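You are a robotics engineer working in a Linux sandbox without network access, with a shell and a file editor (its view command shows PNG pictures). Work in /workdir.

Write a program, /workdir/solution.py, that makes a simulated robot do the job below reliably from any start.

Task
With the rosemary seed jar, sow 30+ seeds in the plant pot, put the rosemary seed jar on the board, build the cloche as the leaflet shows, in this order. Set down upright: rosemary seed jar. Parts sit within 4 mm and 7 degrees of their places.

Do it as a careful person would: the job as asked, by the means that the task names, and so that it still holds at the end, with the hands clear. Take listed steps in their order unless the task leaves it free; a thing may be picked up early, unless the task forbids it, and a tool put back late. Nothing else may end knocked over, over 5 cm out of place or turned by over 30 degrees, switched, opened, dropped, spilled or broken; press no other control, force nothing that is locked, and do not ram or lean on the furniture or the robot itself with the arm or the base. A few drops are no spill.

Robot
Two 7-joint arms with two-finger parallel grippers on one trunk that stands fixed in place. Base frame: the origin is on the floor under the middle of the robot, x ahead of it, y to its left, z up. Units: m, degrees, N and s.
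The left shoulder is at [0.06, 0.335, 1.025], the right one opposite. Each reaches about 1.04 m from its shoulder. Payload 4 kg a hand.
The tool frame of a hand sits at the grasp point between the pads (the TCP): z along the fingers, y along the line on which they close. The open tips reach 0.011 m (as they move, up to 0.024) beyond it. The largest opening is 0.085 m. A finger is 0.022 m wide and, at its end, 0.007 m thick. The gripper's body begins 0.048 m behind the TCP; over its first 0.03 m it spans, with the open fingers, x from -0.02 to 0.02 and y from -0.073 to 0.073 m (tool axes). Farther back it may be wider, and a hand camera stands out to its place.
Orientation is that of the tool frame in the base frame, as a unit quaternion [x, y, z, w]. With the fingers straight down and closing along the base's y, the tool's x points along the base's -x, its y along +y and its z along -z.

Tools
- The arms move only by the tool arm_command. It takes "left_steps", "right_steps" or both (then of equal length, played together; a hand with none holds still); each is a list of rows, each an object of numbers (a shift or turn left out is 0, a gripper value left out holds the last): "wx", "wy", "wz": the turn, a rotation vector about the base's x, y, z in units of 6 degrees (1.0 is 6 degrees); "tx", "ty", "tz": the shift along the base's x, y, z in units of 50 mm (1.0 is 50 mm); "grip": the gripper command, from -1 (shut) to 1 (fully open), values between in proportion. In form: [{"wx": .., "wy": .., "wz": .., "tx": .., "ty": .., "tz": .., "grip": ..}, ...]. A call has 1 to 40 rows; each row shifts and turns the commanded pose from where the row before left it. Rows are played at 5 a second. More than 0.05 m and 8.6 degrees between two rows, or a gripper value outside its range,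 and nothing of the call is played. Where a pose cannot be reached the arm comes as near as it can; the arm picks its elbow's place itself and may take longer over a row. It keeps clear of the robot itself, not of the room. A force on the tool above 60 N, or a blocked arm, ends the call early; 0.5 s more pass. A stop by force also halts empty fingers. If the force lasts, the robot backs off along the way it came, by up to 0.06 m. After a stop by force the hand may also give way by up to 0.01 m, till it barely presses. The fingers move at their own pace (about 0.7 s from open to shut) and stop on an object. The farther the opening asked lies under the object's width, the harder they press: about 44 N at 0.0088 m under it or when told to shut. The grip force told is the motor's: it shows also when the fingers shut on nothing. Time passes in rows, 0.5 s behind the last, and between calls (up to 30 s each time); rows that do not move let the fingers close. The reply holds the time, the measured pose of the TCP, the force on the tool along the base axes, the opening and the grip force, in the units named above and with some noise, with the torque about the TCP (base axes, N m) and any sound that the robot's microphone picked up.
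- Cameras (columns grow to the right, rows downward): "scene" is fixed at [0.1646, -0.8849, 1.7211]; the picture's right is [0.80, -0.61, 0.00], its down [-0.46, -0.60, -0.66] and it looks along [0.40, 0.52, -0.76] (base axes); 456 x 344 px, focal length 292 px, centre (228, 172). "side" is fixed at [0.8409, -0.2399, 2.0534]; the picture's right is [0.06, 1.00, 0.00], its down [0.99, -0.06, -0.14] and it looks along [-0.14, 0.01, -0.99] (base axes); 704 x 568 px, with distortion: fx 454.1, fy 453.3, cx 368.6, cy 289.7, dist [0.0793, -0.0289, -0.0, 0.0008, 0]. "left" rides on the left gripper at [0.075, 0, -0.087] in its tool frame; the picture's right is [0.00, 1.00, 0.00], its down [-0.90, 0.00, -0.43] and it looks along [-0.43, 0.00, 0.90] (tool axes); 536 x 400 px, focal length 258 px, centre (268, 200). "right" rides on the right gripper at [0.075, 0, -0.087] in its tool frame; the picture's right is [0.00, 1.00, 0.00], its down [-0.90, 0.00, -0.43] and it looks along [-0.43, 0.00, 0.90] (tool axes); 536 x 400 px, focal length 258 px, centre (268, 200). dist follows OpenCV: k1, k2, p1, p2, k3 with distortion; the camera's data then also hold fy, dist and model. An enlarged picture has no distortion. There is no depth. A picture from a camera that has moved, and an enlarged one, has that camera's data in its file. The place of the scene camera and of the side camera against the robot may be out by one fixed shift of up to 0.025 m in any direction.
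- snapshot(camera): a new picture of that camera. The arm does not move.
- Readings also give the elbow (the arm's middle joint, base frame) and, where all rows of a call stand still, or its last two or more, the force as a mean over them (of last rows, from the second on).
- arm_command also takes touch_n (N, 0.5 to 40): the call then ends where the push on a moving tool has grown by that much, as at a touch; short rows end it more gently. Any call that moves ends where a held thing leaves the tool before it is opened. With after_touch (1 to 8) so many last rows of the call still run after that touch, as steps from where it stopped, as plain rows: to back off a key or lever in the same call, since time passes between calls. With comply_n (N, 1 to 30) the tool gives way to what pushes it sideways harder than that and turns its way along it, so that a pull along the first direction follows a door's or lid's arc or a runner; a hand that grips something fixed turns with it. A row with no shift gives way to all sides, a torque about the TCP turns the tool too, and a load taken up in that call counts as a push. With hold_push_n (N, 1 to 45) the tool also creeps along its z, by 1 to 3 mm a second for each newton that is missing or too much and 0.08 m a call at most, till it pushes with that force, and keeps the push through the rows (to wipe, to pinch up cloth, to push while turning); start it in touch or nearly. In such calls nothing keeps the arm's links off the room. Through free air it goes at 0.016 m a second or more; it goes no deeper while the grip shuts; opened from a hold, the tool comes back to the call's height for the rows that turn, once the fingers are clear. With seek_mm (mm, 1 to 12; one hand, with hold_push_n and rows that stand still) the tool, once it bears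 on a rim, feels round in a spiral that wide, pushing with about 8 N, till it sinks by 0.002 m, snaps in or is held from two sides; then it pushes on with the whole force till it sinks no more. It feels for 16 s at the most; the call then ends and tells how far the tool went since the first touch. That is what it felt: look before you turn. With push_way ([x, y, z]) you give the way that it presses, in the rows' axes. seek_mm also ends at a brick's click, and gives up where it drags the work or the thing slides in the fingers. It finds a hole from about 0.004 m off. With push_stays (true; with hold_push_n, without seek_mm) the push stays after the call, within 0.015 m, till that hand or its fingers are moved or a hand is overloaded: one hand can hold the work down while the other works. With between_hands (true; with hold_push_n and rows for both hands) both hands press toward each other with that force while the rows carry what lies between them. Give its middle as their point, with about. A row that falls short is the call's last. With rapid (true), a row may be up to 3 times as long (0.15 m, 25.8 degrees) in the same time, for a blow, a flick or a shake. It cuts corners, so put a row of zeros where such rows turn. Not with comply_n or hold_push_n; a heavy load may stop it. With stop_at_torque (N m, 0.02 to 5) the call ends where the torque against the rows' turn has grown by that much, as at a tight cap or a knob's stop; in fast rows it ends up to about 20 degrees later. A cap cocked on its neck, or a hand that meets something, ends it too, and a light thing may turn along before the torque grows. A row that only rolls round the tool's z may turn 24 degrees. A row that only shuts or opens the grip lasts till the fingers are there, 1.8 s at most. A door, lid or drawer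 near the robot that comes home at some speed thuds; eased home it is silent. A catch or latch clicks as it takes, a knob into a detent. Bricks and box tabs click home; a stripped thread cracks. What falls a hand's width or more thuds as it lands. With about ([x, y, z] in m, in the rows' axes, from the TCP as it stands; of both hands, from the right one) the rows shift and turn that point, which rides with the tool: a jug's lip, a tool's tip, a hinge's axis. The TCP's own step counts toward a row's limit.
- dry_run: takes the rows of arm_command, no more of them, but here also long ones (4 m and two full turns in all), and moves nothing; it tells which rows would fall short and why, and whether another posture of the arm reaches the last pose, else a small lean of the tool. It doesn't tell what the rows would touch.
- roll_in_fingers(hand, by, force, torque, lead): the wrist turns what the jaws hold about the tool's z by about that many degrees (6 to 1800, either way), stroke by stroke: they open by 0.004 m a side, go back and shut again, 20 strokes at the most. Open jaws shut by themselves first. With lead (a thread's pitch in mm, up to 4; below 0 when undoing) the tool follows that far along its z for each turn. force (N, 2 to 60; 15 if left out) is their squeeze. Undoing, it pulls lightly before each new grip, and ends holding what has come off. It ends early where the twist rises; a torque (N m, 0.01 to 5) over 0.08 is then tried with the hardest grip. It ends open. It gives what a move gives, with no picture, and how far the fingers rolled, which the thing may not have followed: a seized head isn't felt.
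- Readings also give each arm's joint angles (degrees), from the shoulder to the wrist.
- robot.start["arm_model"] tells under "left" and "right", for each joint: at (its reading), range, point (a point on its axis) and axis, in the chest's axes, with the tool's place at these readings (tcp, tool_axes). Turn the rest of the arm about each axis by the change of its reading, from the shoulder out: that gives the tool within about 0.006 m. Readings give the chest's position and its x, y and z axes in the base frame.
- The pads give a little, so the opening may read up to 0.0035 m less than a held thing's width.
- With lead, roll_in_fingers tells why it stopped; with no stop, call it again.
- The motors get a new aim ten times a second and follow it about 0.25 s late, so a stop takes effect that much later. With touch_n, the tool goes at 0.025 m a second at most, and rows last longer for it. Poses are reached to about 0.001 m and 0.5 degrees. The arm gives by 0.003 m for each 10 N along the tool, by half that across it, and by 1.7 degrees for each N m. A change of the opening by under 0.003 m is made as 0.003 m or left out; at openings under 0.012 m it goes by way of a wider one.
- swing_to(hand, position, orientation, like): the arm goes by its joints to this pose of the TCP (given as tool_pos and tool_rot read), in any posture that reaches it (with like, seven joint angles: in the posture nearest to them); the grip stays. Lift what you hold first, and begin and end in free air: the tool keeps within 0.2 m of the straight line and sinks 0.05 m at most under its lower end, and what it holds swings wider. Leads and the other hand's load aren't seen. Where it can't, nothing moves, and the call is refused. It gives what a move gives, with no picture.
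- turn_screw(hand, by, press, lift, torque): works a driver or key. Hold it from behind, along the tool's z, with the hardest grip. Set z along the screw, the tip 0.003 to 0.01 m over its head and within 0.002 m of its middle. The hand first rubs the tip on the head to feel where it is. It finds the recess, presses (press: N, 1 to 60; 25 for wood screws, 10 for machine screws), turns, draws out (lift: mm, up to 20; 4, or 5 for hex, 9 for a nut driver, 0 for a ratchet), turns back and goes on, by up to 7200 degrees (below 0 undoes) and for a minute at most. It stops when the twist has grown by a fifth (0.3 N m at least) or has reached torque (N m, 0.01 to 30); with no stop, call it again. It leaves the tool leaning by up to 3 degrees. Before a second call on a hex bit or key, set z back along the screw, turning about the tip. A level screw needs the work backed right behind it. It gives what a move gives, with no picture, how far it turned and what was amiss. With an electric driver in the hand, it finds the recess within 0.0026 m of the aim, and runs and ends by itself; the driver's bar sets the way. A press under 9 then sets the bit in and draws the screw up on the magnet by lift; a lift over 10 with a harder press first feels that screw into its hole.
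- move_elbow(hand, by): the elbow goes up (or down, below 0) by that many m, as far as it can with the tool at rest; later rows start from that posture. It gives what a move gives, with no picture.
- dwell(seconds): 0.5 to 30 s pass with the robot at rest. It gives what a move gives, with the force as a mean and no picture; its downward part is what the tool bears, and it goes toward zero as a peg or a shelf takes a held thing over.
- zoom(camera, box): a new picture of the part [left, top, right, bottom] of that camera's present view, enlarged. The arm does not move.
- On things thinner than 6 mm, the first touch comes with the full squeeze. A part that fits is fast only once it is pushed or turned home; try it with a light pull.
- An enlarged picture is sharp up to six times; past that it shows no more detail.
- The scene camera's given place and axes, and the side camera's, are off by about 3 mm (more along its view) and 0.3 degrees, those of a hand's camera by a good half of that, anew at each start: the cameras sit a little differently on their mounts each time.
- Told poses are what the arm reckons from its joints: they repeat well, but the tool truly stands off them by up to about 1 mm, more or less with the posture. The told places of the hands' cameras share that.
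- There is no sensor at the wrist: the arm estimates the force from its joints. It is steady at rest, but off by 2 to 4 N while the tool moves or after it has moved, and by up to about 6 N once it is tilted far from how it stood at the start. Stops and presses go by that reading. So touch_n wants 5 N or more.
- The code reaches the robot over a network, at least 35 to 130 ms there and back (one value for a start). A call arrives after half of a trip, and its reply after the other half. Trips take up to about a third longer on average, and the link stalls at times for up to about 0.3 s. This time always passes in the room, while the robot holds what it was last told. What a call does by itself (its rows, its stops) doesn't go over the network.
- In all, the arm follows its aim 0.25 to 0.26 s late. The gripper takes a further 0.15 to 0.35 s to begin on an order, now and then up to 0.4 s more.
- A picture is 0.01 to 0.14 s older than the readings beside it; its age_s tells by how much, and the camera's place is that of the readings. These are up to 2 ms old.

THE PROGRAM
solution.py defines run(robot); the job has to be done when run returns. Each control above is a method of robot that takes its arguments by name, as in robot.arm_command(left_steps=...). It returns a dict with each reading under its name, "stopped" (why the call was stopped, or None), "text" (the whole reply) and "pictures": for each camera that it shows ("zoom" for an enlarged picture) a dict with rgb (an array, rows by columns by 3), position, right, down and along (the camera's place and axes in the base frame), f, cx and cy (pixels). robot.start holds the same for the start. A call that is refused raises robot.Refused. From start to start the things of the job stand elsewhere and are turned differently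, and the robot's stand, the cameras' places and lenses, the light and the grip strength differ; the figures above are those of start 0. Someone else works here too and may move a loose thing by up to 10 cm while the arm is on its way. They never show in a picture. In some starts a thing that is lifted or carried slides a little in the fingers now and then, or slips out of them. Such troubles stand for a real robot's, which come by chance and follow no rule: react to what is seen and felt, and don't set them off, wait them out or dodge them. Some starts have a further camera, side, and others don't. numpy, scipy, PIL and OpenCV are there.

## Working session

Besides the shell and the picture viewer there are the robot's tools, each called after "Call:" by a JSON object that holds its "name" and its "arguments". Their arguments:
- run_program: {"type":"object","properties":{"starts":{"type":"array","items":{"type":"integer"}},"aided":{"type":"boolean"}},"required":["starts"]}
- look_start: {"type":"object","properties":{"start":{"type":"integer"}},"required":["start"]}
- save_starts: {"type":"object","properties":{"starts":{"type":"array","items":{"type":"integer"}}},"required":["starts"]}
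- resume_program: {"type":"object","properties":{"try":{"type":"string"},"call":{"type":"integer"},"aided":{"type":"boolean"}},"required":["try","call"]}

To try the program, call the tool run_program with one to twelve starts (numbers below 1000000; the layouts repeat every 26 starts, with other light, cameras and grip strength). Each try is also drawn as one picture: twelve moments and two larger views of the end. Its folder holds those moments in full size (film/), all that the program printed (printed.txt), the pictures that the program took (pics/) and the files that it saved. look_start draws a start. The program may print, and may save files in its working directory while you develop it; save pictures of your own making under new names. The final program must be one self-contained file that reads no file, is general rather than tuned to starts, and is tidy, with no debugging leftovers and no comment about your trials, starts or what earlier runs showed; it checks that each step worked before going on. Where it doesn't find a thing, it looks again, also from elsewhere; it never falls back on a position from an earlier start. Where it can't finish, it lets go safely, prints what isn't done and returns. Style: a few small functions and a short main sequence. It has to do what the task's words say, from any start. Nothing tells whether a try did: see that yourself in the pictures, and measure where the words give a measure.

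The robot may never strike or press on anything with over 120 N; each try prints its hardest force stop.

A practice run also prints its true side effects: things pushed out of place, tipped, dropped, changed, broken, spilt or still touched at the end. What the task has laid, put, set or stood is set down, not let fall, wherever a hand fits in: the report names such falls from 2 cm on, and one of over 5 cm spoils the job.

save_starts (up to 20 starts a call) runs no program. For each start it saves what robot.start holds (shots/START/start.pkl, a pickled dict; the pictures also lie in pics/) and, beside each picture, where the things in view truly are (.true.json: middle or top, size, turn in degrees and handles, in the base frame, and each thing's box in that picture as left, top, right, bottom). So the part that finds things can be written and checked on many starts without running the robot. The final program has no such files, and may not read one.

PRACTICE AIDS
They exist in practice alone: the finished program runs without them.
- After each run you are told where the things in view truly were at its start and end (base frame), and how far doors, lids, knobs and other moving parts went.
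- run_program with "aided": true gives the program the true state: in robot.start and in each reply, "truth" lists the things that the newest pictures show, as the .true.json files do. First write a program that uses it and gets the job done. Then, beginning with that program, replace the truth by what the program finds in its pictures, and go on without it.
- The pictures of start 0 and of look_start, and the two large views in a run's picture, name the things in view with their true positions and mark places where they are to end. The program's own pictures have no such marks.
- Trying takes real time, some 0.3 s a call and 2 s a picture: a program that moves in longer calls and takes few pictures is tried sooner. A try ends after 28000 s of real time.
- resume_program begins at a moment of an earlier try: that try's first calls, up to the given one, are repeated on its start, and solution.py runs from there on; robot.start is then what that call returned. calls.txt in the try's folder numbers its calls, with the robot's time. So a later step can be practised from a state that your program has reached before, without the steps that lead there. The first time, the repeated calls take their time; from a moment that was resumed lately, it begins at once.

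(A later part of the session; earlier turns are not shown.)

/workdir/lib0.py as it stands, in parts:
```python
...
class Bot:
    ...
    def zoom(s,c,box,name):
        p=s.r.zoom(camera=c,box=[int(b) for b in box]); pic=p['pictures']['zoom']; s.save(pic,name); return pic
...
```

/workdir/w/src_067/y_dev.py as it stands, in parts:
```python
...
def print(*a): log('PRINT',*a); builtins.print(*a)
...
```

```bash
cd /workdir; cat > solution.py <<'E'
import numpy as np
def run(robot):
    def show(tag,r): print(tag,'t %.1f w %.1f f %.1f'%(r['t'],1000*r['left_width'],r['left_finger_force']),r['left_wrist_force'],[l for l in r['text'].split('\n') if l.startswith(('heard','stopped'))])
    def pot():
        r=robot.zoom(camera='left',box=[0,0,536,400]); print([(t['centre'],t['size'],t['tilt']) for t in r['truth'] if t['name']=='plant pot'])
    def grip(w): show('grip %.1f'%(1000*w),robot.arm_command(left_steps=[{'grip':w/0.0425-1}]))
    show('start',robot.start); print(robot.start['left_tool_pos'],robot.start['left_tool_rot']); pot()
    grip(0.0765)
    for i in range(14): show('  dwell',robot.dwell(seconds=0.5))
    pot()
E
for d in runs/*/; do if [ -f $d/solution.py ] && [ $(wc -l < $d/solution.py) -gt 20 ] && grep -q "^def _run" $d/solution.py; then echo -n "$d "; fi; done; echo; grep -h "held-pot" runs/*/log.txt | awk '{print $NF}' | sort -n | tail -20 | tr '\n' ' '; grep -H "held-pot" runs/*/log.txt | awk '$NF>7.5' | cut -c1-200
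```

```text
runs/051_start107/ runs/052_start107/ runs/053_start103/ runs/053_start104/ runs/053_start106/ runs/053_start109/ runs/053_start111/ runs/053_start114/ runs/054_start103/ runs/054_start105/ runs/054_start106/ runs/054_start109/ runs/054_start111/ runs/054_start114/ runs/055_start105/ runs/055_start108/ runs/055_start111/ runs/055_start114/ runs/066_start212/ 
80.7 80.7 80.7 80.7 80.7 80.7 80.7 80.7 80.7 82.3 82.3 82.3 82.3 82.3 82.3 82.3 82.3 82.7 82.7 82.7 runs/019_start0/log.txt:  162 c93   see 030_held-pot 0.59(0.59) d [6.0 -2.1 -3.3] err [1.1 -1.0 -3.4] tilt 2.8/0 w 77.2
runs/019_start0/log.txt:  170 c97   see 031_held-pot 0.59(0.59) d [0.3 0.4 -0.2] err [2.0 -0.9 -0.3] tilt 0.6/3 w 77.2
runs/019_start0/log.txt:  175 c102   see 032_held-pot 0.60(0.60) d [-0.0 -0.2 0.1] err [1.8 -0.9 -1.4] tilt 0.2/3 w 77.2
runs/019_start21/log.txt:  150 c94   see 030_held-pot 0.54(0.54) d [6.6 -2.5 -3.2] err [2.4 -1.1 -1.4] tilt 3.1/0 w 77.2
runs/019_start21/log.txt:  156 c98   see 031_held-pot 0.55(0.55) d [3.1 -2.4 -4.3] err [6.1 -2.9 -2.6] tilt 1.0/3 w 77.2
runs/019_start21/log.txt:  159 c103   see 032_held-pot 0.51(0.51) d [0.3 -0.3 0.2] err [6.1 -3.1 -3.6] tilt 0.3/2 w 77.2
runs/019_start21/log.txt:  217 c143   see 047_held-pot 0.46(0.46) d [2.9 8.8 0.9] err [1.5 1.7 5.5] tilt 7.0/8 w 77.2
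runs/019_start21/log.txt:  220 c147   see 048_held-pot 0.58(0.58) d [0.9 2.0 1.8] err [1.7 1.9 0.0] tilt 2.5/1 w 77.2
runs/019_start21/log.txt:  224 c152   see 049_held-pot 0.56(0.56) d [-0.2 -0.2 -0.0] err [1.9 1.7 1.8] tilt 0.2/3 w 77.2
runs/020_start26/log.txt:  190 c99   see 030_held-pot 0.80(0.80) d [0.8 0.1 -1.1] err [-0.3 0.3 1.2] dyaw -0.9 tilt 0.1/0 w 77.2
runs/020_start26/log.txt:  196 c103   see 031_held-pot 0.76(0.76) d [3.7 -2.0 -3.7] err [4.4 -1.1 -2.4] dyaw -1.2 tilt 1.0/0 w 77.2
runs/020_start26/log.txt:  200 c109   see 033_held-pot 0.76(0.76) d [-0.2 -0.3 -0.0] err [4.7 -1.6 -1.2] dyaw -1.1 tilt 0.2/1 w 77.2
runs/020_start26/log.txt:  207 c113   see 034_held-pot 0.75(0.75) d [-0.7 0.2 1.5] err [3.5 -1.2 -2.0] dyaw -1.2 tilt 1.4/0 w 77.2
runs/020_start27/log.txt:  167 c98   see 030_held-pot 0.78(0.78) d [2.3 0.1 -2.3] err [0.2 -0.1 0.3] dyaw -32.3 tilt 0.3/0 w 77.3
runs/020_start27/log.txt:  168 c100   see 031_held-pot 0.79(0.79) d [-0.0 0.2 0.0] err [0.2 -0.1 0.6] dyaw -32.3 tilt 0.4/0 w 77.3
runs/020_start27/log.txt:  174 c104   see 032_held-pot 0.73(0.73) d [-0.2 0.1 0.0] err [0.1 0.4 0.9] dyaw -32.0 tilt 0.1/0 w 77.3
runs/020_start27/log.txt:  178 c110   see 034_held-pot 0.74(0.74) d [0.1 0.0 -0.1] err [0.1 -0.1 0.8] dyaw -32.0 tilt 0.1/0 w 77.3
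runs/020_start27/log.txt:  185 c116   see 035_held-pot 0.74(0.74) d [2.4 -1.6 -2.3] err [3.8 -1.9 -2.9] dyaw -32.0 tilt 1.3/0 w 77.3
runs/020_start28/log.txt:  182 c101   see 032_held-pot 0.82(0.82) d [0.7 1.6 0.7] err [-1.1 1.2 0.2] dyaw -38.8 tilt 0.6/0 w 77.2
runs/020_start28/log.txt:  188 c105   see 033_held-pot 0.79(0.79) d [-0.1 -0.1 -0.1] err [-0.9 0.8 1.3] dyaw -39.2 tilt 0.3/0 w 77.2
runs/020_start28/log.txt:  191 c117   see 040_held-pot 0.79(0.79) d [-0.1 -0.1 0.0] err [-1.8 0.7 1.5] dyaw -39.2 tilt 0.3/0 w 77.2
runs/020_start28/log.txt:  200 c121   see 041_held-pot 0.80(0.80) d [-1.2 -1.8 6.2] err [-1.6 0.2 2.2] dyaw -39.2 tilt 1.0/1 w 76.8
runs/020_start29/log.txt:  189 c100   see 030_held-pot 0.81(0.81) d [1.7 -1.8 0.6] err [3.2 -2.7 -3.0] dyaw -8.3 tilt 0.9/0 w 76.0
runs/020_start29/log.txt:  196 c104   see 031_held-pot 0.75(0.75) d [-1.0 2.5 -1.8] err [5.2 -2.1 1.8] dyaw -8.4 tilt 4.1/4 w 76.0
runs/020_start29/log.txt:  198 c116   see 038_held-pot 0.73(0.73) d [0.2 -0.5 -0.2] err [5.2 -2.4 -0.1] dyaw -7.9 tilt 0.4/1 w 76.0
runs/020_start29/log.txt:  209 c122   see 039_held-pot 0.43(0.43) d [-5.3 0.5 -0.4] err [4.9 -3.1 8.1] dyaw -7.0 tilt 8.7/12 w 76.0
runs/020_start30/log.txt:  184 c100   see 030_held-pot 0.82(0.82) d [2.4 -2.2 -3.2] err [2.7 -2.6 -2.3] dyaw -51.0 tilt 1.3/0 w 77.2
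runs/020_start30/log.txt:  190 c104   see 031_held-pot 0.83(0.83) d [-6.3 1.7 -1.9] err [0.5 -0.8 5.2] dyaw -51.6 tilt 3.1/3 w 77.2
runs/020_start30/log.txt:  193 c107   see 032_held-pot 0.80(0.80) d [0.0 0.1 0.0] err [0.4 0.0 4.8] dyaw -51.0 tilt 3.3/3 w 77.2
runs/020_start30/log.txt:  196 c111   see 034_held-pot 0.80(0.80) d [0.2 0.1 0.0] err [-0.2 0.3 0.3] dyaw -51.0 tilt 0.3/0 w 77.2
runs/020_start30/log.txt:  203 c117   see 035_held-pot 0.80(0.80) d [-2.0 -0.1 4.2] err [-0.4 -0.1 1.7] dyaw -51.0 tilt 0.7/0 w 77.6
runs/020_start31/log.txt:  151 c95   see 030_held-pot 0.83(0.83) d [1.1 -0.6 -1.9] err [1.9 -3.2 -2.1] dyaw 71.1 tilt 1.6/0 w 76.7
runs/020_start31/log.txt:  155 c98   see 031_held-pot 0.84(0.84) d [2.0 -0.3 0.8] err [1.6 -2.7 -1.8] dyaw 70.1 tilt 1.0/0 w 76.7
runs/020_start31/log.txt:  162 c102   see 032_held-pot 0.80(0.80) d [-5.9 0.3 -6.6] err [1.5 -1.1 5.4] dyaw 68.1 tilt 4.7/5 w 77.0
runs/020_start31/log.txt:  165 c108   see 034_held-pot 0.80(0.80) d [-0.3 -0.4 0.0] err [0.9 -0.6 1.2] dyaw 68.1 tilt 0.8/1 w 77.0
runs/020_start31/log.txt:  172 c113   see 035_held-pot 0.77(0.77) d [0.1 0.3 4.3] err [0.4 -0.3 0.5] dyaw 68.2 tilt 0.1/0 w 77.0
runs/020_start32/log.txt:  168 c96   see 030_held-pot 0.79(0.79) d [-0.2 -0.1 0.3] err [0.2 0.1 0.7] dyaw -20.2 tilt 0.7/0 w 77.2
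runs/020_start32/log.txt:  174 c100   see 031_held-pot 0.77(0.77) d [-0.1 -0.1 -0.1] err [-0.6 0.0 2.1] dyaw -20.2 tilt 0.1/1 w 77.2
runs/020_start32/log.txt:  178 c106   see 033_held-pot 0.75(0.75) d [0.0 0.1 -0.0] err [0.1 -0.2 1.8] dyaw -20.2 tilt 0.2/1 w 77.2
runs/020_start32/log.txt:  185 c112   see 034_held-pot 0.73(0.73) d [2.3 -1.6 -1.7] err [3.5 -2.0 -2.0] dyaw -20.3 tilt 2.1/0 w 77.2
runs/020_start33/log.txt:  168 c99   see 030_held-pot 0.84(0.84) d [-0.1 0.3 0.3] err [-0.2 -0.9 -0.0] dyaw -17.6 tilt 0.5/0 w 77.3
runs/020_start33/log.txt:  174 c103   see 031_held-pot 0.81(0.81) d [-0.1 0.4 -4.6] err [0.8 -0.3 2.9] dyaw -20.9 tilt 2.0/2 w 77.7
runs/020_start33/log.txt:  177 c108   see 033_held-pot 0.79(0.79) d [0.1 -0.0 -0.1] err [0.2 -0.3 -0.2] dyaw -20.8 tilt 0.2/0 w 77.7
runs/020_start33/log.txt:  183 c112   see 034_held-pot 0.80(0.80) d [-1.7 -0.5 2.5] err [0.1 -0.5 0.5] dyaw -20.8 tilt 0.5/0 w 77.7
runs/020_start34/log.txt:  164 c98   see 030_held-pot 0.84(0.84) d [2.1 -0.5 -0.4] err [0.5 -0.8 0.1] dyaw 78.3 tilt 0.7/0 w 76.0
runs/020_start34/log.txt:  170 c102   see 031_held-pot 0.81(0.81) d [0.1 0.1 0.0] err [1.6 0.9 0.3] dyaw 78.3 tilt 0.3/1 w 76.0
runs/020_start34/log.txt:  174 c108   see 033_held-pot 0.81(0.81) d [-0.1 -0.3 0.0] err [1.0 -0.3 0.0] dyaw 78.3 tilt 0.3/1 w 76.0
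runs/020_start34/log.txt:  182 c114   see 034_held-pot 0.80(0.80) d [0.1 0.4 0.3] err [0.5 0.1 0.0] dyaw 79.2 tilt 0.7/0 w 76.0
runs/020_start35/log.txt:  180 c100   see 030_held-pot 0.83(0.83) d [-3.5 -0.3 0.3] err [0.2 -0.2 4.5] dyaw 7.9 tilt 4.4/4 w 76.9
runs/020_start35/log.txt:  185 c104   see 031_held-pot 0.82(0.82) d [-5.5 0.9 -1.1] err [0.3 -0.4 6.6] dyaw 8.0 tilt 6.2/6 w 77.2
runs/020_start35/log.txt:  190 c110   see 033_held-pot 0.84(0.84) d [-1.0 0.4 -0.2] err [-0.1 -0.3 2.3] dyaw 7.9 tilt 0.9/1 w 77.2
runs/020_start35/log.txt:  196 c114   see 034_held-pot 0.85(0.85) d [-1.4 0.1 3.1] err [-1.2 0.2 1.1] dyaw 7.9 tilt 0.6/0 w 77.2
runs/020_start36/log.txt:  163 c96   see 030_held-pot 0.78(0.78) d [4.1 -0.3 -3.9] err [4.2 0.9 -3.4] dyaw -35.9 tilt 1.8/0 w 77.3
runs/020_start36/log.txt:  169 c100   see 031_held-pot 0.73(0.73) d [0.2 0.2 -0.3] err [4.0 1.4 -1.7] dyaw -36.2 tilt 0.3/2 w 76.6
runs/020_start36/log.txt:  172 c110   see 036_held-pot 0.73(0.73) d [0.0 0.2 -0.0] err [4.5 1.9 -1.6] dyaw -36.2 tilt 0.2/1 w 76.6
runs/020_start36/log.txt:  181 c116   see 037_held-pot 0.74(0.74) d [-1.1 -0.1 0.2] err [3.7 2.0 -3.8] dyaw -36.1 tilt 1.5/0 w 77.3
runs/020_start37/log.txt:  180 c99   see 030_held-pot 0.86(0.86) d [0.3 0.1 0.9] err [1.1 -0.5 1.5] dyaw 84.3 tilt 0.6/0 w 77.2
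runs/020_start37/log.txt:  186 c103   see 031_held-pot 0.83(0.83) d [-1.0 -0.1 -0.2] err [0.3 0.4 1.5] dyaw 84.3 tilt 1.4/1 w 77.2
runs/020_start37/log.txt:  190 c109   see 033_held-pot 0.83(0.83) d [-0.0 0.1 0.0] err [0.3 0.2 1.3] dyaw 84.2 tilt 0.3/0 w 77.2
runs/020_start37/log.txt:  196 c113   see 034_held-pot 0.85(0.85) d [-1.9 -0.3 4.8] err [0.2 -0.3 1.2] dyaw 84.3 tilt 1.2/0 w 77.2
runs/021_start38/log.txt:  175 c100   see 031_held-pot 0.80 1.00 d [0.6 0.0 -0.0] err [0.0 -0.6 1.0] tilt 0.1/0 w 77.2
runs/021_start38/log.txt:  181 c104   see 032_held-pot 0.70 1.00 d [0.4 -0.5 0.0] err [0.5 -0.4 0.5] tilt 0.3/0 w 77.2
runs/021_start38/log.txt:  185 c118   see 039_held-pot 0.71 1.00 d [0.0 0.4 -0.0] err [0.6 -0.6 1.3] tilt 0.4/1 w 77.2
runs/021_start38/log.txt:  194 c122   see 040_held-pot 0.75 1.00 d [-1.1 0.2 5.8] err [0.0 -0.9 1.7] tilt 0.8/0 w 77.2
runs/021_start39/log.txt:  183 c107   see 035_held-pot 0.82 1.00 d [-0.0 0.7 0.8] err [-0.2 0.8 0.3] tilt 0.4/0 w 77.2
runs/021_start39/log.txt:  190 c111   see 036_held-pot 0.82 1.00 d [-0.1 0.1 0.0] err [0.0 0.1 0.8] tilt 0.5/0 w 77.2
runs/021_start39/log.txt:  194 c125   see 043_held-pot 0.83 1.00 d [0.1 -0.2 -0.0] err [-0.2 0.4 1.0] tilt 0.4/0 w 77.2
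runs/021_start39/log.txt:  204 c130   see 044_held-pot 0.85 1.00 d [-2.2 0.5 6.3] err [-1.1 0.2 1.5] tilt 1.5/0 w 77.2
runs/021_start40/log.txt:  165 c96   see 030_held-pot 0.82 1.00 d [0.3 0.2 0.5] err [0.2 0.5 0.8] tilt 0.3/0 w 77.5
runs/021_start40/log.txt:  173 c101   NOT 031_held-pot 0.14 0.56 d [-16.9 13.6 -8.0] err [-12.9 7.5 17.8] tilt 11.1/0 w 78.7
runs/021_start40/log.txt:  173 c102   NOT 032_held-pot 0.19 0.59 d [-15.3 14.1 -8.0] err [-11.3 10.1 17.8] tilt 9.3/0 w 78.7
runs/021_start40/log.txt:  173 c103   NOT 033_held-pot 0.20 0.59 d [-15.4 14.2 -8.0] err [-11.4 10.1 17.8] tilt 9.4/0 w 78.7
runs/021_start40/log.txt:  173 c104   NOT 034_held-pot 0.15 0.55 d [-16.9 13.6 -8.0] err [-12.9 7.5 17.8] tilt 11.0/0 w 78.7
runs/021_start41/log.txt:  187 c101   see 030_held-pot 0.78 1.00 d [0.6 -0.4 0.2] err [0.6 0.1 1.0] tilt 0.3/0 w 77.2
runs/021_start41/log.txt:  194 c105   see 031_held-pot 0.76 1.00 d [-0.2 0.2 0.0] err [0.6 0.4 1.4] tilt 0.6/0 w 77.2
runs/021_start41/log.txt:  195 c108   see 033_held-pot 0.76 1.00 d [0.1 0.1 -0.0] err [0.7 0.7 1.6] tilt 0.3/0 w 77.2
runs/021_start41/log.txt:  202 c114   see 034_held-pot 0.76 1.00 d [-0.4 0.3 1.1] err [-0.1 -0.2 1.3] tilt 0.3/0 w 77.2
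runs/021_start42/log.txt:  147 c99   see 030_held-pot 0.78 1.00 d [1.7 0.8 0.2] err [0.3 0.2 1.1] tilt 0.2/0 w 77.2
runs/021_start42/log.txt:  154 c103   see 031_held-pot 0.81 1.00 d [-0.4 0.2 -0.1] err [0.2 0.4 1.9] tilt 0.5/1 w 77.2
runs/021_start42/log.txt:  158 c116   see 038_held-pot 0.80 1.00 d [0.1 -0.3 0.0] err [0.5 0.5 1.1] tilt 0.0/0 w 77.2
runs/021_start42/log.txt:  168 c122   see 039_held-pot 0.84 1.00 d [-1.8 0.3 6.8] err [-0.5 0.4 2.3] tilt 1.0/0 w 77.2
runs/021_start43/log.txt:  178 c98   see 030_held-pot 0.80 1.00 d [-0.2 -0.7 0.5] err [-0.1 -1.0 0.9] tilt 0.4/0 w 77.1
runs/021_start43/log.txt:  184 c102   see 031_held-pot 0.73 1.00 d [0.0 0.1 0.0] err [0.1 -1.4 0.9] tilt 0.5/1 w 77.1
runs/021_start43/log.txt:  186 c114   see 038_held-pot 0.71 1.00 d [0.0 -0.4 0.0] err [0.9 -1.1 1.9] tilt 0.4/1 w 77.1
runs/021_start43/log.txt:  197 c120   see 039_held-pot 0.73 1.00 d [-1.0 0.6 1.9] err [-0.5 -0.7 1.4] tilt 0.7/0 w 77.1
runs/021_start44/log.txt:  169 c98   see 030_held-pot 0.80 1.00 d [2.2 1.2 -2.7] err [-0.0 -0.3 1.4] tilt 1.0/1 w 77.5
runs/021_start44/log.txt:  175 c102   see 031_held-pot 0.72 1.00 d [0.8 -0.6 -2.7] err [1.0 -0.6 0.9] tilt 0.4/0 w 77.5
runs/021_start44/log.txt:  176 c113   see 038_held-pot 0.75 1.00 d [0.2 0.4 0.0] err [0.6 0.3 0.3] tilt 0.6/1 w 77.5
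runs/021_start44/log.txt:  186 c116   see 039_held-pot 0.74 1.00 d [-1.0 -0.3 5.7] err [0.3 -0.2 1.4] tilt 0.9/0 w 77.9
runs/021_start45/log.txt:  173 c99   see 030_held-pot 0.79 0.99 d [-0.1 -0.2 0.5] err [0.2 -0.4 1.6] tilt 0.4/0 w 77.2
runs/021_start45/log.txt:  180 c103   see 031_held-pot 0.79 1.00 d [-0.2 0.1 -0.1] err [-0.3 0.3 1.5] tilt 0.2/1 w 77.2
runs/021_start45/log.txt:  183 c117   see 038_held-pot 0.77 1.00 d [0.1 0.2 0.0] err [0.3 -0.1 1.8] tilt 0.2/1 w 77.2
runs/021_start45/log.txt:  192 c121   see 039_held-pot 0.77 1.00 d [-2.0 0.0 5.4] err [-1.2 0.2 1.6] tilt 1.2/0 w 77.6
runs/021_start46/log.txt:  164 c96   see 030_held-pot 0.80 1.00 d [0.4 -0.3 0.4] err [0.2 0.1 1.3] tilt 0.3/0 w 77.2
runs/021_start46/log.txt:  170 c100   see 031_held-pot 0.77 1.00 d [-0.0 -0.0 -0.0] err [-0.5 -0.5 1.3] tilt 0.1/0 w 77.2
runs/021_start46/log.txt:  171 c111   see 038_held-pot 0.74 1.00 d [0.0 0.1 0.0] err [0.2 -0.1 1.2] tilt 0.1/0 w 77.2
runs/021_start46/log.txt:  180 c114   see 039_held-pot 0.73 1.00 d [-1.5 0.5 5.2] err [-0.9 0.2 1.5] tilt 1.2/0 w 77.2
runs/021_start47/log.txt:  153 c100   see 030_held-pot 0.79 1.00 d [-1.5 -0.6 -2.1] err [-0.1 -0.7 2.8] tilt 3.0/3 w 77.5
runs/021_start47/log.txt:  154 c102   see 031_held-pot 0.80 1.00 d [-1.0 1.1 -1.4] err [0.3 -0.8 5.3] tilt 4.8/5 w 77.5
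runs/021_start47/log.txt:  160 c106   see 032_held-pot 0.77 1.00 d [-3.0 1.7 -1.9] err [0.6 -1.1 4.5] tilt 4.0/4 w 77.5
runs/021_start47/log.txt:  162 c117   see 039_held-pot 0.75 1.00 d [-1.1 0.3 -0.8] err [0.3 -1.6 2.5] tilt 1.4/2 w 77.5
runs/021_start47/log.txt:  173 c123   see 040_held-pot 0.77 1.00 d [0.5 -0.2 3.3] err [0.5 -1.5 -0.4] tilt 0.5/0 w 76.4
runs/021_start48/log.txt:  178 c100   see 030_held-pot 0.79 1.00 d [0.2 0.7 0.1] err [0.0 -0.2 0.9] tilt 0.4/0 w 77.1
runs/021_start48/log.txt:  184 c104   see 031_held-pot 0.82 1.00 d [0.0 -0.1 -0.2] err [0.0 0.4 1.9] tilt 0.8/1 w 77.1
runs/021_start48/log.txt:  188 c118   see 038_held-pot 0.79 1.00 d [0.1 0.2 0.1] err [-0.6 0.0 1.1] tilt 0.7/1 w 77.1
runs/021_start48/log.txt:  197 c121   see 039_held-pot 0.78 1.00 d [-1.7 -0.4 5.0] err [-1.5 0.2 1.6] tilt 1.0/0 w 77.1
runs/021_start49/log.txt:  202 c139   see 053_held-pot 0.77 1.00 d [-0.1 0.8 0.1] err [0.2 0.6 1.0] tilt 0.4/0 w 77.2
runs/021_start49/log.txt:  208 c143   see 054_held-pot 0.81 0.99 d [-0.1 -0.1 0.1] err [0.0 -0.2 1.1] tilt 0.4/1 w 76.7
runs/021_start49/log.txt:  210 c155   see 061_held-pot 0.81 0.99 d [0.1 0.0 -0.0] err [0.0 0.1 1.2] tilt 0.4/1 w 76.7
runs/021_start49/log.txt:  221 c161   see 062_held-pot 0.81 0.98 d [-0.3 0.3 5.4] err [-1.1 -0.5 1.5] tilt 1.3/0 w 77.2
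runs/022_start38/log.txt:  186 c99   see 030_held-pot 0.78 1.00 d [1.6 -0.6 0.1] err [1.0 -0.7 0.9] tilt 0.5/0 w 76.8
runs/022_start38/log.txt:  192 c103   see 031_held-pot 0.72 1.00 d [0.1 0.0 -0.2] err [1.0 -0.8 1.1] tilt 0.3/1 w 76.8
runs/022_start38/log.txt:  196 c117   see 038_held-pot 0.72 1.00 d [-0.0 0.0 0.0] err [0.5 -1.0 1.2] tilt 0.3/1 w 76.8
runs/022_start38/log.txt:  207 c123   see 039_held-pot 0.74 1.00 d [-0.5 0.7 3.4] err [0.2 -0.0 1.3] tilt 0.2/0 w 76.8
runs/022_start40/log.txt:  149 c95   see 030_held-pot 0.81 1.00 d [0.2 -0.4 0.4] err [0.1 -0.4 1.2] tilt 0.2/0 w 77.3
runs/022_start40/log.txt:  156 c99   see 031_held-pot 0.78 1.00 d [-0.2 -0.2 0.1] err [-0.7 0.1 1.2] tilt 0.4/0 w 77.3
runs/022_start40/log.txt:  160 c105   see 033_held-pot 0.77 1.00 d [0.1 -0.1 0.0] err [-0.5 -0.5 0.9] tilt 0.3/0 w 77.3
< truncated lines 120-280 >
...2   see 031_held-pot 0.82 0.99 d [0.3 -0.4 0.0] err [0.6 0.1 1.1] tilt 0.4/1 w 75.6
runs/025_start49/log.txt:  190 c108   see 033_held-pot 0.81 0.98 d [-0.4 -0.0 0.0] err [0.5 -0.8 0.3] tilt 0.2/1 w 75.6
runs/025_start49/log.txt:  196 c112   see 034_held-pot 0.83 0.99 d [-0.7 0.2 1.8] err [0.2 -0.4 0.2] tilt 0.3/0 w 75.6
runs/025_start57/log.txt:  176 c100   see 032_held-pot 0.74 1.00 d [1.8 -1.8 -0.1] err [0.6 0.7 1.9] tilt 0.5/0 w 75.5
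runs/025_start57/log.txt:  183 c104   see 033_held-pot 0.79 1.00 d [0.1 0.3 0.0] err [0.8 0.3 0.5] tilt 0.3/1 w 75.5
runs/025_start57/log.txt:  187 c110   see 035_held-pot 0.77 1.00 d [-0.2 0.1 0.0] err [0.9 0.6 0.9] tilt 0.4/1 w 75.5
runs/025_start57/log.txt:  193 c114   see 036_held-pot 0.78 1.00 d [-0.5 0.8 3.9] err [0.8 0.9 0.6] tilt 0.2/0 w 75.2
runs/025_start63/log.txt:  181 c101   see 031_held-pot 0.82 1.00 d [1.2 -0.4 0.1] err [-0.3 0.6 0.1] tilt 0.2/0 w 75.6
runs/025_start63/log.txt:  187 c105   see 032_held-pot 0.83 1.00 d [-1.9 -0.2 -2.7] err [0.8 0.2 3.5] tilt 3.8/4 w 75.6
runs/025_start63/log.txt:  191 c111   see 034_held-pot 0.81 1.00 d [-0.1 -0.4 -0.0] err [0.5 0.4 0.9] tilt 0.4/0 w 75.6
runs/025_start63/log.txt:  199 c117   see 035_held-pot 0.81 0.97 d [-0.6 0.1 3.1] err [0.3 0.3 0.4] tilt 0.2/0 w 75.6
runs/025_start65/log.txt:  177 c97   see 030_held-pot 0.83 1.00 d [1.6 0.4 -0.1] err [0.7 0.3 -0.8] tilt 0.4/0 w 75.6
runs/025_start65/log.txt:  184 c101   see 031_held-pot 0.82 1.00 d [-0.1 -0.0 -0.0] err [0.8 0.8 -0.4] tilt 0.6/1 w 75.6
runs/025_start65/log.txt:  188 c115   see 038_held-pot 0.82 1.00 d [-0.0 0.0 0.0] err [-0.1 1.3 0.2] tilt 0.6/1 w 75.6
runs/025_start65/log.txt:  201 c121   see 039_held-pot 0.81 1.00 d [-0.8 0.1 1.0] err [0.2 0.9 -0.6] tilt 0.2/0 w 75.6
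runs/025_start66/log.txt:  176 c97   see 030_held-pot 0.79 1.00 d [4.1 -0.4 -1.4] err [1.4 -0.3 -0.4] tilt 1.1/0 w 74.3
runs/025_start66/log.txt:  183 c101   see 031_held-pot 0.78 1.00 d [0.1 -0.2 -0.1] err [1.9 -0.7 -0.4] tilt 0.6/1 w 73.9
runs/025_start66/log.txt:  187 c115   see 038_held-pot 0.78 1.00 d [-0.0 -0.1 0.1] err [1.2 -1.0 0.3] tilt 0.3/1 w 73.9
runs/025_start66/log.txt:  198 c121   see 039_held-pot 0.77 1.00 d [0.5 0.2 0.2] err [1.6 -1.0 -1.0] tilt 1.1/0 w 74.3
runs/025_start67/log.txt:  180 c97   see 030_held-pot 0.78 1.00 d [2.7 -1.6 -0.5] err [0.2 -2.8 -0.0] tilt 1.0/0 w 75.9
runs/025_start67/log.txt:  186 c101   see 031_held-pot 0.74 1.00 d [-0.5 0.1 -0.0] err [1.5 -1.3 1.8] tilt 0.4/1 w 75.9
runs/025_start67/log.txt:  190 c107   see 033_held-pot 0.75 1.00 d [0.2 -0.0 0.0] err [1.4 -1.2 1.1] tilt 0.1/1 w 75.9
runs/025_start67/log.txt:  197 c113   see 034_held-pot 0.75 1.00 d [-1.7 0.3 3.6] err [0.8 -1.0 1.2] tilt 0.5/0 w 75.5
runs/026_start38/log.txt:   71 c34   see 017_held-pot 0.83 1.00 d [1.8 0.1 -0.5] err [0.4 -1.1 0.4] tilt 0.2/0 w 76.0
runs/026_start38/log.txt:   77 c38   see 018_held-pot 0.78 1.00 d [0.2 0.1 -0.2] err [0.8 0.0 1.2] tilt 0.2/1 w 75.6
runs/026_start38/log.txt:   81 c52   see 025_held-pot 0.79 1.00 d [-0.1 -0.1 0.0] err [0.4 -0.1 1.7] tilt 0.4/1 w 75.6
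runs/026_start38/log.txt:   92 c58   see 026_held-pot 0.77 1.00 d [0.1 0.4 0.5] err [0.5 -0.9 0.4] tilt 0.3/0 w 76.0
runs/026_start53/log.txt:   47 c34   see 017_held-pot 0.86 1.00 d [2.1 -1.3 -0.7] err [0.4 -0.5 -0.2] tilt 0.3/0 w 75.2
runs/026_start53/log.txt:   49 c36   see 018_held-pot 0.87 1.00 d [0.2 -0.1 0.0] err [0.5 0.4 1.0] tilt 0.3/1 w 75.2
runs/026_start53/log.txt:   56 c40   see 019_held-pot 0.82 1.00 d [0.0 -0.4 -0.2] err [0.2 -1.0 0.3] tilt 0.4/1 w 75.2
runs/026_start53/log.txt:   58 c44   see 021_held-pot 0.82 1.00 d [-0.1 0.0 -0.2] err [0.6 -0.3 -0.2] tilt 0.2/0 w 75.2
runs/026_start53/log.txt:   65 c49   see 022_held-pot 0.82 1.00 d [-1.6 0.7 5.1] err [0.2 0.0 1.2] tilt 1.1/0 w 75.6
runs/026_start56/log.txt:   46 c34   see 016_held-pot 0.76 1.00 d [1.5 -2.3 -5.1] err [0.7 -0.5 1.6] tilt 0.3/1 w 75.2
runs/026_start56/log.txt:   47 c36   see 017_held-pot 0.81 1.00 d [0.0 0.7 -1.3] err [1.7 -0.7 2.0] tilt 1.3/2 w 75.2
runs/026_start56/log.txt:   54 c40   see 018_held-pot 0.71 1.00 d [-1.4 2.4 -2.1] err [1.6 -2.5 5.3] tilt 3.3/5 w 75.2
runs/026_start56/log.txt:   56 c52   see 025_held-pot 0.70 1.00 d [-0.3 0.3 -0.5] err [1.3 -2.0 2.5] tilt 0.8/2 w 75.6
runs/026_start56/log.txt:   68 c58   see 026_held-pot 0.70 1.00 d [0.4 -0.0 3.2] err [0.9 -1.4 0.4] tilt 1.0/0 w 75.6
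runs/026_start57/log.txt:   69 c34   see 017_held-pot 0.76 1.00 d [1.3 -1.9 -0.2] err [0.9 0.2 -0.1] tilt 0.6/0 w 75.5
runs/026_start57/log.txt:   77 c38   see 018_held-pot 0.77 0.95 d [0.1 -0.1 -0.0] err [0.5 0.1 0.7] tilt 0.6/0 w 75.5
runs/026_start57/log.txt:   80 c42   see 020_held-pot 0.76 0.96 d [-0.1 -0.2 0.0] err [0.1 -0.5 1.3] tilt 0.5/0 w 75.5
runs/026_start57/log.txt:   87 c48   see 021_held-pot 0.74 0.98 d [-0.4 1.1 3.6] err [0.7 0.0 0.8] tilt 0.2/0 w 75.5
runs/026_start63/log.txt:   66 c36   NOT 017_held-pot 0.32 0.59 d [-12.5 -4.3 -8.0] err [-8.2 -6.2 12.3] tilt 6.1/3 w 74.1
runs/026_start63/log.txt:   66 c37   NOT 018_held-pot 0.35 0.81 d [-1.9 -1.5 -16.0] err [-1.6 2.9 4.3] tilt 6.3/3 w 74.1
runs/026_start63/log.txt:  165 c98   see 040_held-pot 0.77 1.00 d [0.1 0.2 -4.3] err [2.2 -0.1 0.6] tilt 1.1/1 w 74.5
runs/026_start63/log.txt:  172 c102   NOT 041_held-pot 0.36 1.00 d [-2.8 4.9 -8.0] err [2.7 -2.3 7.6] tilt 7.4/6 w 74.9
runs/026_start63/log.txt:  172 c103   see 042_held-pot 0.72 1.00 d [-1.4 1.8 -10.7] err [3.6 -2.4 5.9] tilt 4.1/7 w 74.9
runs/026_start63/log.txt:  176 c117   see 049_held-pot 0.72 1.00 d [-0.7 0.6 -0.3] err [3.4 -1.0 1.0] tilt 0.6/4 w 74.9
runs/026_start63/log.txt:  187 c123   see 050_held-pot 0.65 1.00 d [3.8 -1.8 3.0] err [4.0 -1.6 -1.7] tilt 0.8/0 w 74.9
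runs/026_start64/log.txt:   49 c34   see 017_held-pot 0.81 1.00 d [1.0 -0.7 0.6] err [0.6 -0.9 1.6] tilt 0.1/0 w 75.7
runs/026_start64/log.txt:   56 c38   see 018_held-pot 0.83 1.00 d [0.4 -0.1 0.0] err [1.1 0.1 1.8] tilt 0.5/0 w 75.7
runs/026_start64/log.txt:   60 c52   see 025_held-pot 0.79 1.00 d [-0.2 -0.1 -0.1] err [0.9 -1.0 2.1] tilt 0.1/0 w 75.7
runs/026_start64/log.txt:   71 c57   see 026_held-pot 0.80 1.00 d [-0.6 -0.3 3.7] err [-0.1 -0.8 1.5] tilt 0.4/0 w 75.7
runs/027_start68/log.txt:  281 c146   see 041_held-pot 0.82 0.96 d [1.9 -1.7 -0.6] err [0.5 -1.2 -0.9] tilt 0.8/0 w 75.6
runs/027_start68/log.txt:  288 c150   see 042_held-pot 0.82 1.00 d [-0.3 0.6 -0.0] err [0.9 -0.7 0.9] tilt 0.5/1 w 75.1
runs/027_start68/log.txt:  337 c193   see 057_held-pot 0.81 0.96 d [0.9 -0.2 0.7] err [-0.6 -0.8 0.4] tilt 0.3/0 w 77.3
runs/027_start68/log.txt:  344 c197   see 058_held-pot 0.81 1.00 d [-0.5 0.4 -0.1] err [-0.3 0.0 1.1] tilt 0.5/0 w 76.8
runs/027_start68/log.txt:  347 c211   see 065_held-pot 0.80 1.00 d [0.1 -0.0 -0.0] err [-0.3 -0.3 1.4] tilt 0.4/1 w 76.8
runs/027_start68/log.txt:  358 c217   see 066_held-pot 0.82 1.00 d [-0.9 0.3 4.0] err [-1.0 -0.2 1.4] tilt 0.9/0 w 76.8
runs/027_start69/log.txt:  356 c188   see 052_held-pot 0.79 1.00 d [0.8 -1.1 -0.0] err [-0.0 -0.9 0.4] tilt 0.6/0 w 77.2
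runs/027_start69/log.txt:  362 c192   see 053_held-pot 0.73 1.00 d [0.1 -0.0 -0.0] err [0.9 -0.4 0.7] tilt 0.2/1 w 76.8
runs/027_start69/log.txt:  414 c236   see 068_held-pot 0.80 1.00 d [1.9 -2.0 -0.8] err [0.8 -1.3 0.2] tilt 0.5/0 w 77.2
runs/027_start69/log.txt:  416 c238   see 069_held-pot 0.82 1.00 d [0.3 0.4 -0.6] err [0.9 -1.0 -0.0] tilt 0.3/0 w 77.2
runs/027_start69/log.txt:  422 c242   see 070_held-pot 0.68 1.00 d [5.2 -2.0 -5.3] err [0.8 -0.6 4.1] tilt 4.1/3 w 77.5
runs/027_start69/log.txt:  426 c248   see 072_held-pot 0.66 1.00 d [-1.0 1.3 -0.7] err [1.4 -1.3 2.7] tilt 1.8/3 w 77.5
runs/027_start69/log.txt:  432 c252   see 073_held-pot 0.67 1.00 d [-1.2 -0.2 4.3] err [1.3 -0.5 0.2] tilt 0.7/0 w 77.5
runs/027_start70/log.txt:  265 c144   NOT 042_held-pot 0.33 0.65 d [-15.4 -3.4 -7.9] err [-8.5 -6.0 12.2] tilt 8.3/3 w 78.4
runs/027_start70/log.txt:  265 c145   NOT 043_held-pot 0.43 0.90 d [-3.9 -1.3 -16.0] err [-1.8 1.0 4.1] tilt 4.1/3 w 78.4
runs/027_start71/log.txt:  288 c142   see 041_held-pot 0.76 1.00 d [0.5 -0.6 0.3] err [0.4 -0.9 1.4] tilt 0.3/0 w 77.2
runs/027_start71/log.txt:  295 c146   see 042_held-pot 0.79 1.00 d [-0.3 0.3 -0.1] err [0.6 -1.7 2.3] tilt 0.4/0 w 77.2
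runs/027_start71/log.txt:  346 c188   see 057_held-pot 0.73 1.00 d [-0.3 -1.1 0.4] err [0.1 -1.7 1.4] tilt 0.4/0 w 77.6
runs/027_start71/log.txt:  353 c192   see 058_held-pot 0.73 1.00 d [5.5 -1.1 -0.9] err [0.5 -1.7 9.1] tilt 5.4/7 w 77.6
runs/027_start71/log.txt:  357 c205   see 065_held-pot 0.69 1.00 d [0.6 -1.0 -0.2] err [1.5 -1.7 3.7] tilt 0.9/2 w 77.6
runs/027_start71/log.txt:  370 c211   see 066_held-pot 0.69 1.00 d [-1.7 0.4 5.5] err [0.2 -1.1 2.1] tilt 2.0/0 w 77.2
runs/027_start72/log.txt:  282 c145   see 041_held-pot 0.82 1.00 d [1.2 -0.4 -0.0] err [0.9 -0.2 1.4] tilt 0.4/0 w 77.3
runs/027_start72/log.txt:  288 c149   see 042_held-pot 0.80 1.00 d [-0.1 0.1 -0.1] err [0.5 0.2 1.1] tilt 0.2/0 w 77.3
runs/027_start72/log.txt:  343 c184   see 052_held-pot 0.81 1.00 d [2.5 -2.8 -0.3] err [0.7 -0.1 1.4] tilt 0.4/0 w 77.3
runs/027_start72/log.txt:  349 c188   see 053_held-pot 0.66 1.00 d [9.9 0.5 -1.8] err [0.7 -0.3 14.7] tilt 7.8/11 w 77.3
runs/027_start72/log.txt:  354 c194   see 055_held-pot 0.75 1.00 d [1.0 0.1 -0.1] err [1.2 -0.2 5.0] tilt 3.9/3 w 77.3
runs/027_start72/log.txt:  362 c200   see 056_held-pot 0.74 1.00 d [-1.6 -0.2 6.9] err [-0.5 0.1 2.3] tilt 1.3/0 w 77.3
runs/027_start73/log.txt:  285 c144   see 042_held-pot 0.81 1.00 d [0.6 -0.2 0.4] err [-1.4 0.9 0.3] tilt 0.5/0 w 77.0
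runs/027_start73/log.txt:  292 c148   see 043_held-pot 0.79 1.00 d [0.2 0.1 -0.0] err [-0.9 -0.2 0.8] tilt 0.1/0 w 77.0
runs/027_start73/log.txt:  344 c190   see 058_held-pot 0.81 1.00 d [0.1 -0.8 -0.1] err [-0.2 0.8 -0.1] tilt 0.1/0 w 76.3
runs/027_start73/log.txt:  351 c194   see 059_held-pot 0.80 1.00 d [-0.1 0.1 0.1] err [-0.3 -0.5 0.2] tilt 0.1/0 w 76.3
runs/027_start73/log.txt:  355 c208   see 066_held-pot 0.81 1.00 d [0.2 0.1 -0.0] err [-0.8 0.5 -0.3] tilt 0.0/0 w 76.3
runs/027_start73/log.txt:  368 c214   see 067_held-pot 0.80 1.00 d [-0.8 0.1 1.8] err [-0.8 0.4 0.3] tilt 0.4/0 w 76.3
runs/030_start56/log.txt:   52 c37   see 017_held-pot 0.69 1.00 d [0.5 -0.1 -0.2] err [1.7 -2.3 1.5] tilt 0.2/2 w 75.6 f 7.8
runs/034_start81/log.txt:  202 c98   see 030_held-pot 0.74 1.00 d [5.7 -2.7 -2.1] err [2.9 -1.8 -0.6] tilt 2.3/0 w 76.6 f 8.8
runs/034_start81/log.txt:  210 c102   see 031_held-pot 0.71 0.99 d [0.4 0.1 0.0] err [1.9 -1.9 1.7] tilt 0.1/2 w 76.6 f 8.4
runs/034_start81/log.txt:  215 c116   see 038_held-pot 0.70 0.99 d [0.4 -0.3 0.0] err [2.7 -1.4 2.0] tilt 0.5/3 w 76.6 f 9.0
runs/034_start81/log.txt:  226 c122   see 039_held-pot 0.70 0.99 d [1.6 -1.6 -0.2] err [3.8 -3.0 -1.0] tilt 1.2/1 w 76.6 f 8.8
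runs/035_start79/log.txt:  180 c95   NOT 030_held-pot 0.23 0.71 d [-17.7 -5.7 -10.0] err [-4.4 1.9 17.7] tilt 11.4/11 w 79.6 f 9.0
runs/035_start79/log.txt:  180 c96   see 031_held-pot 0.77 0.99 d [-9.5 -0.7 -17.4] err [4.5 -1.1 10.3] tilt 8.4/10 w 79.6 f 9.0
runs/035_start79/log.txt:  189 c100   see 032_held-pot 0.76 0.99 d [-0.3 -0.4 0.3] err [3.2 0.4 1.8] tilt 0.5/2 w 79.6 f 8.3
runs/035_start79/log.txt:  194 c114   see 039_held-pot 0.77 1.00 d [0.2 0.1 -0.0] err [3.4 0.1 0.3] tilt 0.4/1 w 79.6 f 8.6
runs/035_start79/log.txt:  206 c120   see 040_held-pot 0.78 1.00 d [2.7 0.1 0.7] err [4.1 0.7 -1.1] tilt 1.9/0 w 79.2 f 8.1
runs/036_start71/log.txt:   56 c36   see 017_held-pot 0.69 1.00 d [3.9 -1.5 -1.9] err [3.8 -1.8 -0.0] tilt 3.6/1 w 76.0 f 9.8
runs/036_start71/log.txt:   63 c38   see 018_held-pot 0.72 1.00 d [3.4 -2.5 -1.9] err [2.8 -1.8 0.4] tilt 4.6/2 w 76.4 f 10.5
runs/036_start71/log.txt:   63 c39   see 019_held-pot 0.70 1.00 d [0.7 -0.3 -0.2] err [4.1 -1.9 0.2] tilt 5.1/2 w 76.4 f 10.5
runs/036_start71/log.txt:   70 c41   see 020_held-pot 0.72 1.00 d [0.3 -0.4 -0.0] err [3.4 -2.5 1.5] tilt 0.8/3 w 76.0 f 10.8
runs/037_start70/log.txt:   62 c39   see 018_held-pot 0.81 1.00 d [3.3 -0.2 -2.2]  w 75.7 f 8.1
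runs/037_start70/log.txt:   80 c42   see 019_held-pot 0.78 1.00 d [0.2 -0.2 -0.0]  w 75.7 f 8.1
runs/037_start70/log.txt:   80 c43   see 020_held-pot 0.79 1.00 d [0.0 0.0 -0.0]  w 75.7 f 8.1
runs/037_start70/log.txt:   98 c46   see 021_held-pot 0.81 1.00 d [0.1 0.2 -0.1]  w 75.7 f 8.3
runs/037_start71/log.txt:   58 c36   see 017_held-pot 0.73 1.00 d [2.7 -1.0 -1.6]  w 76.0 f 8.2
runs/037_start71/log.txt:   78 c40   see 018_held-pot 0.71 0.99 d [-0.1 0.3 0.1]  w 76.0 f 8.6
runs/037_start71/log.txt:   78 c41   see 019_held-pot 0.71 1.00 d [0.1 0.1 0.0]  w 76.0 f 8.6
runs/037_start71/log.txt:   99 c45   see 020_held-pot 0.71 1.00 d [0.8 -0.6 -0.2]  w 76.0 f 9.0
runs/037_start72/log.txt:   54 c37   see 017_held-pot 0.81 1.00 d [2.0 -1.9 -1.7]  w 75.9 f 9.4
runs/037_start72/log.txt:   60 c39   see 018_held-pot 0.74 1.00 d [0.6 -0.5 -0.1]  w 75.9 f 8.8
runs/037_start72/log.txt:   60 c40   see 019_held-pot 0.74 1.00 d [-0.2 0.1 0.0]  w 75.9 f 8.8
runs/037_start72/log.txt:   66 c42   see 020_held-pot 0.81 1.00 d [-0.2 0.4 0.1]  w 75.9 f 9.3
runs/037_start75/log.txt:   58 c36   see 018_held-pot 0.83 1.00 d [3.6 0.1 -2.3]  w 75.6 f 8.1
runs/037_start75/log.txt:   75 c39   see 019_held-pot 0.80 1.00 d [-0.0 -0.2 -0.1]  w 75.6 f 8.1
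runs/037_start75/log.txt:   75 c40   see 020_held-pot 0.81 1.00 d [-0.0 0.0 0.0]  w 75.6 f 8.1
runs/037_start75/log.txt:   92 c43   see 021_held-pot 0.83 1.00 d [-0.0 0.2 -0.0]  w 75.6 f 8.2
runs/037_start77/log.txt:   62 c37   see 017_held-pot 0.79 1.00 d [2.6 1.8 -2.0]  w 75.9 f 7.9
runs/037_start77/log.txt:   67 c39   see 018_held-pot 0.78 1.00 d [0.4 -0.5 0.1]  w 75.9 f 8.9
runs/037_start77/log.txt:   67 c40   see 019_held-pot 0.73 1.00 d [0.3 -0.6 -0.1]  w 75.9 f 8.9
runs/037_start77/log.txt:   74 c42   see 020_held-pot 0.81 1.00 d [-0.5 0.5 0.1]  w 75.9 f 8.3
runs/037_start80/log.txt:   64 c37   see 017_held-pot 0.79 1.00 d [3.4 2.5 -2.6]  w 76.0 f 10.5
runs/037_start80/log.txt:   69 c39   see 018_held-pot 0.75 1.00 d [0.1 0.0 -0.1]  w 76.0 f 10.7
runs/037_start80/log.txt:   69 c40   see 019_held-pot 0.75 1.00 d [-0.3 0.2 -0.0]  w 76.0 f 10.7
runs/037_start80/log.txt:   74 c42   see 020_held-pot 0.79 1.00 d [-0.1 -0.2 -0.1]  w 76.0 f 10.5
runs/038_start74/log.txt:   72 c37   NOT 017_held-pot 0.12 0.39 d [-1.8 -7.7 -3.3] err [12.6 -10.9 43.8] tilt 6.4/20 w 79.2 f 9.6
runs/038_start74/log.txt:   72 c38   NOT 018_held-pot 0.44 0.84 d [-22.2 12.0 -20.0] err [1.4 -5.8 27.1] tilt 18.8/20 w 79.2 f 9.6
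runs/056_start118/log.txt:  198 c102   see 031_held-pot 0.76 1.00 d [4.9 -0.6 -1.8] err [1.9 -0.1 -0.3] tilt 1.9/0 w 75.5 f 8.5
runs/056_start118/log.txt:  223 c108   see 032_held-pot 0.76 1.00 d [-0.4 0.1 0.5] err [1.5 0.2 1.5] tilt 0.4/2 w 75.5 f 8.1
runs/056_start118/log.txt:  227 c114   see 034_held-pot 0.74 1.00 d [-0.2 0.1 -0.1] err [2.0 0.4 1.0] tilt 0.2/1 w 75.5 f 8.2
runs/056_start118/log.txt:  234 c117   see 035_held-pot 0.74 1.00 d [0.7 -0.0 0.7] err [1.8 0.4 -0.3] tilt 1.3/0 w 75.5 f 8.6
```

Call:
{"name": "resume_program", "arguments": {"try": "067_start241", "call": 96, "aided": true}}

```text
start 241: the program ran to its end; ended at 209 s after 17 calls; force stops 0; side effects: pot is still touched; picture: runs/073_start241/film.png
truly, at the start (base frame, m): rosemary seed jar middle [0.605, 0.307, 0.843], turned -77.0 degrees; plant pot middle [0.84, -0.025, 0.846], turned 120.0 degrees; board top [0.559, -0.049, 0.808], turned -89.0 degrees; cloche dish middle [0.559, -0.049, 0.826], turned -89.0 degrees; plant stake middle [0.51, 0.183, 0.869], turned -89.0 degrees; stem thermometer middle [0.603, 0.189, 0.869], turned -89.0 degrees; clear dome middle [0.563, -0.244, 0.901], turned -89.0 degrees; vent plug middle [0.607, 0.102, 0.82], turned -89.0 degrees; stake holder middle [0.555, 0.186, 0.823], turned -89.0 degrees; cloche board middle [0.559, -0.049, 0.804], turned -89.0 degrees
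truly, at the end (base frame, m): rosemary seed jar middle [0.499, 0.101, 0.851], turned 12.0 degrees; plant pot middle [0.843, -0.024, 0.846], turned 120.0 degrees; board top [0.559, -0.049, 0.808], turned -89.0 degrees; cloche dish middle [0.559, -0.049, 0.826], turned -89.0 degrees; plant stake middle [0.51, 0.183, 0.869], turned -89.0 degrees; stem thermometer middle [0.603, 0.189, 0.869], turned -89.0 degrees; clear dome middle [0.563, -0.244, 0.901], turned -89.0 degrees; vent plug middle [0.607, 0.102, 0.82], turned -89.0 degrees; lined paper middle [1.042, -0.03, 0.804]; teaspoon middle [0.86, 0.175, 0.81], turned 7.0 degrees; label drawer middle [0.621, -0.05, 0.689], slid to 0.0 (shut 0.0, open 0.3); cloche board middle [0.559, -0.049, 0.804], turned -89.0 degrees; wooden dibber middle [0.735, 0.251, 0.813], turned 82.0 degrees; soil tamper middle [0.825, 0.28, 0.839], turned -90.0 degrees; empty pot middle [0.95, 0.27, 0.846], turned -66.0 degrees; plant label middle [0.745, -0.35, 0.804], turned -80.0 degrees
truly, parts that move: seed drawer slides from 0 (shut) to 300 (open) mm: 0 at the start, 0 to 0 on the way, 0 at the end; kitchen scale tare button slides from 0 (shut) to 2 (open) mm: -0 at the start, -0 to -0 on the way, -0 at the end; label drawer slides from 0 (shut) to 300 (open) mm: 0 at the start, 0 to 0 on the way, 0 at the end
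start t 192.3 w 85.0 f 0.0 [-2.5, 3.0, -3.4] []
[0.836, -0.0261, 0.8512] [0.814, 0.087, 0.571, -0.06]
[([0.84, -0.025, 0.846], [0.101, 0.101, 0.085], 0)]
grip 76.5 t 194.0 w 77.6 f 5.2 [-3.4, 1.9, -2.6] []
  dwell t 195.1 w 73.3 f 19.9 [-4.8, 2.5, -0.6] []
  dwell t 196.1 w 77.6 f 1.5 [-2.3, 2.6, -4.4] []
  dwell t 197.2 w 77.2 f 0.9 [-2.4, 3.1, -5.2] []
  dwell t 198.3 w 77.2 f 1.2 [-2.4, 3.0, -5.1] []
  dwell t 199.3 w 77.2 f 0.9 [-2.4, 3.0, -5.1] []
  dwell t 200.5 w 77.2 f 1.3 [-2.4, 3.1, -5.0] []
  dwell t 201.6 w 77.2 f 0.3 [-2.4, 3.1, -4.8] []
  dwell t 202.7 w 77.2 f 0.6 [-2.3, 3.0, -5.0] []
  dwell t 203.7 w 77.2 f 1.3 [-2.3, 3.0, -4.9] []
  dwell t 204.8 w 77.2 f 1.2 [-2.4, 3.0, -5.1] []
  dwell t 205.9 w 77.2 f 1.0 [-2.4, 3.1, -5.0] []
  dwell t 207.0 w 77.2 f 0.9 [-2.5, 3.2, -5.0] []
  dwell t 208.1 w 77.2 f 1.0 [-2.4, 3.1, -4.9] []
  dwell t 209.1 w 77.2 f 1.1 [-2.4, 3.2, -5.0] []
[([0.843, -0.024, 0.846], [0.101, 0.101, 0.085], 0)]
```

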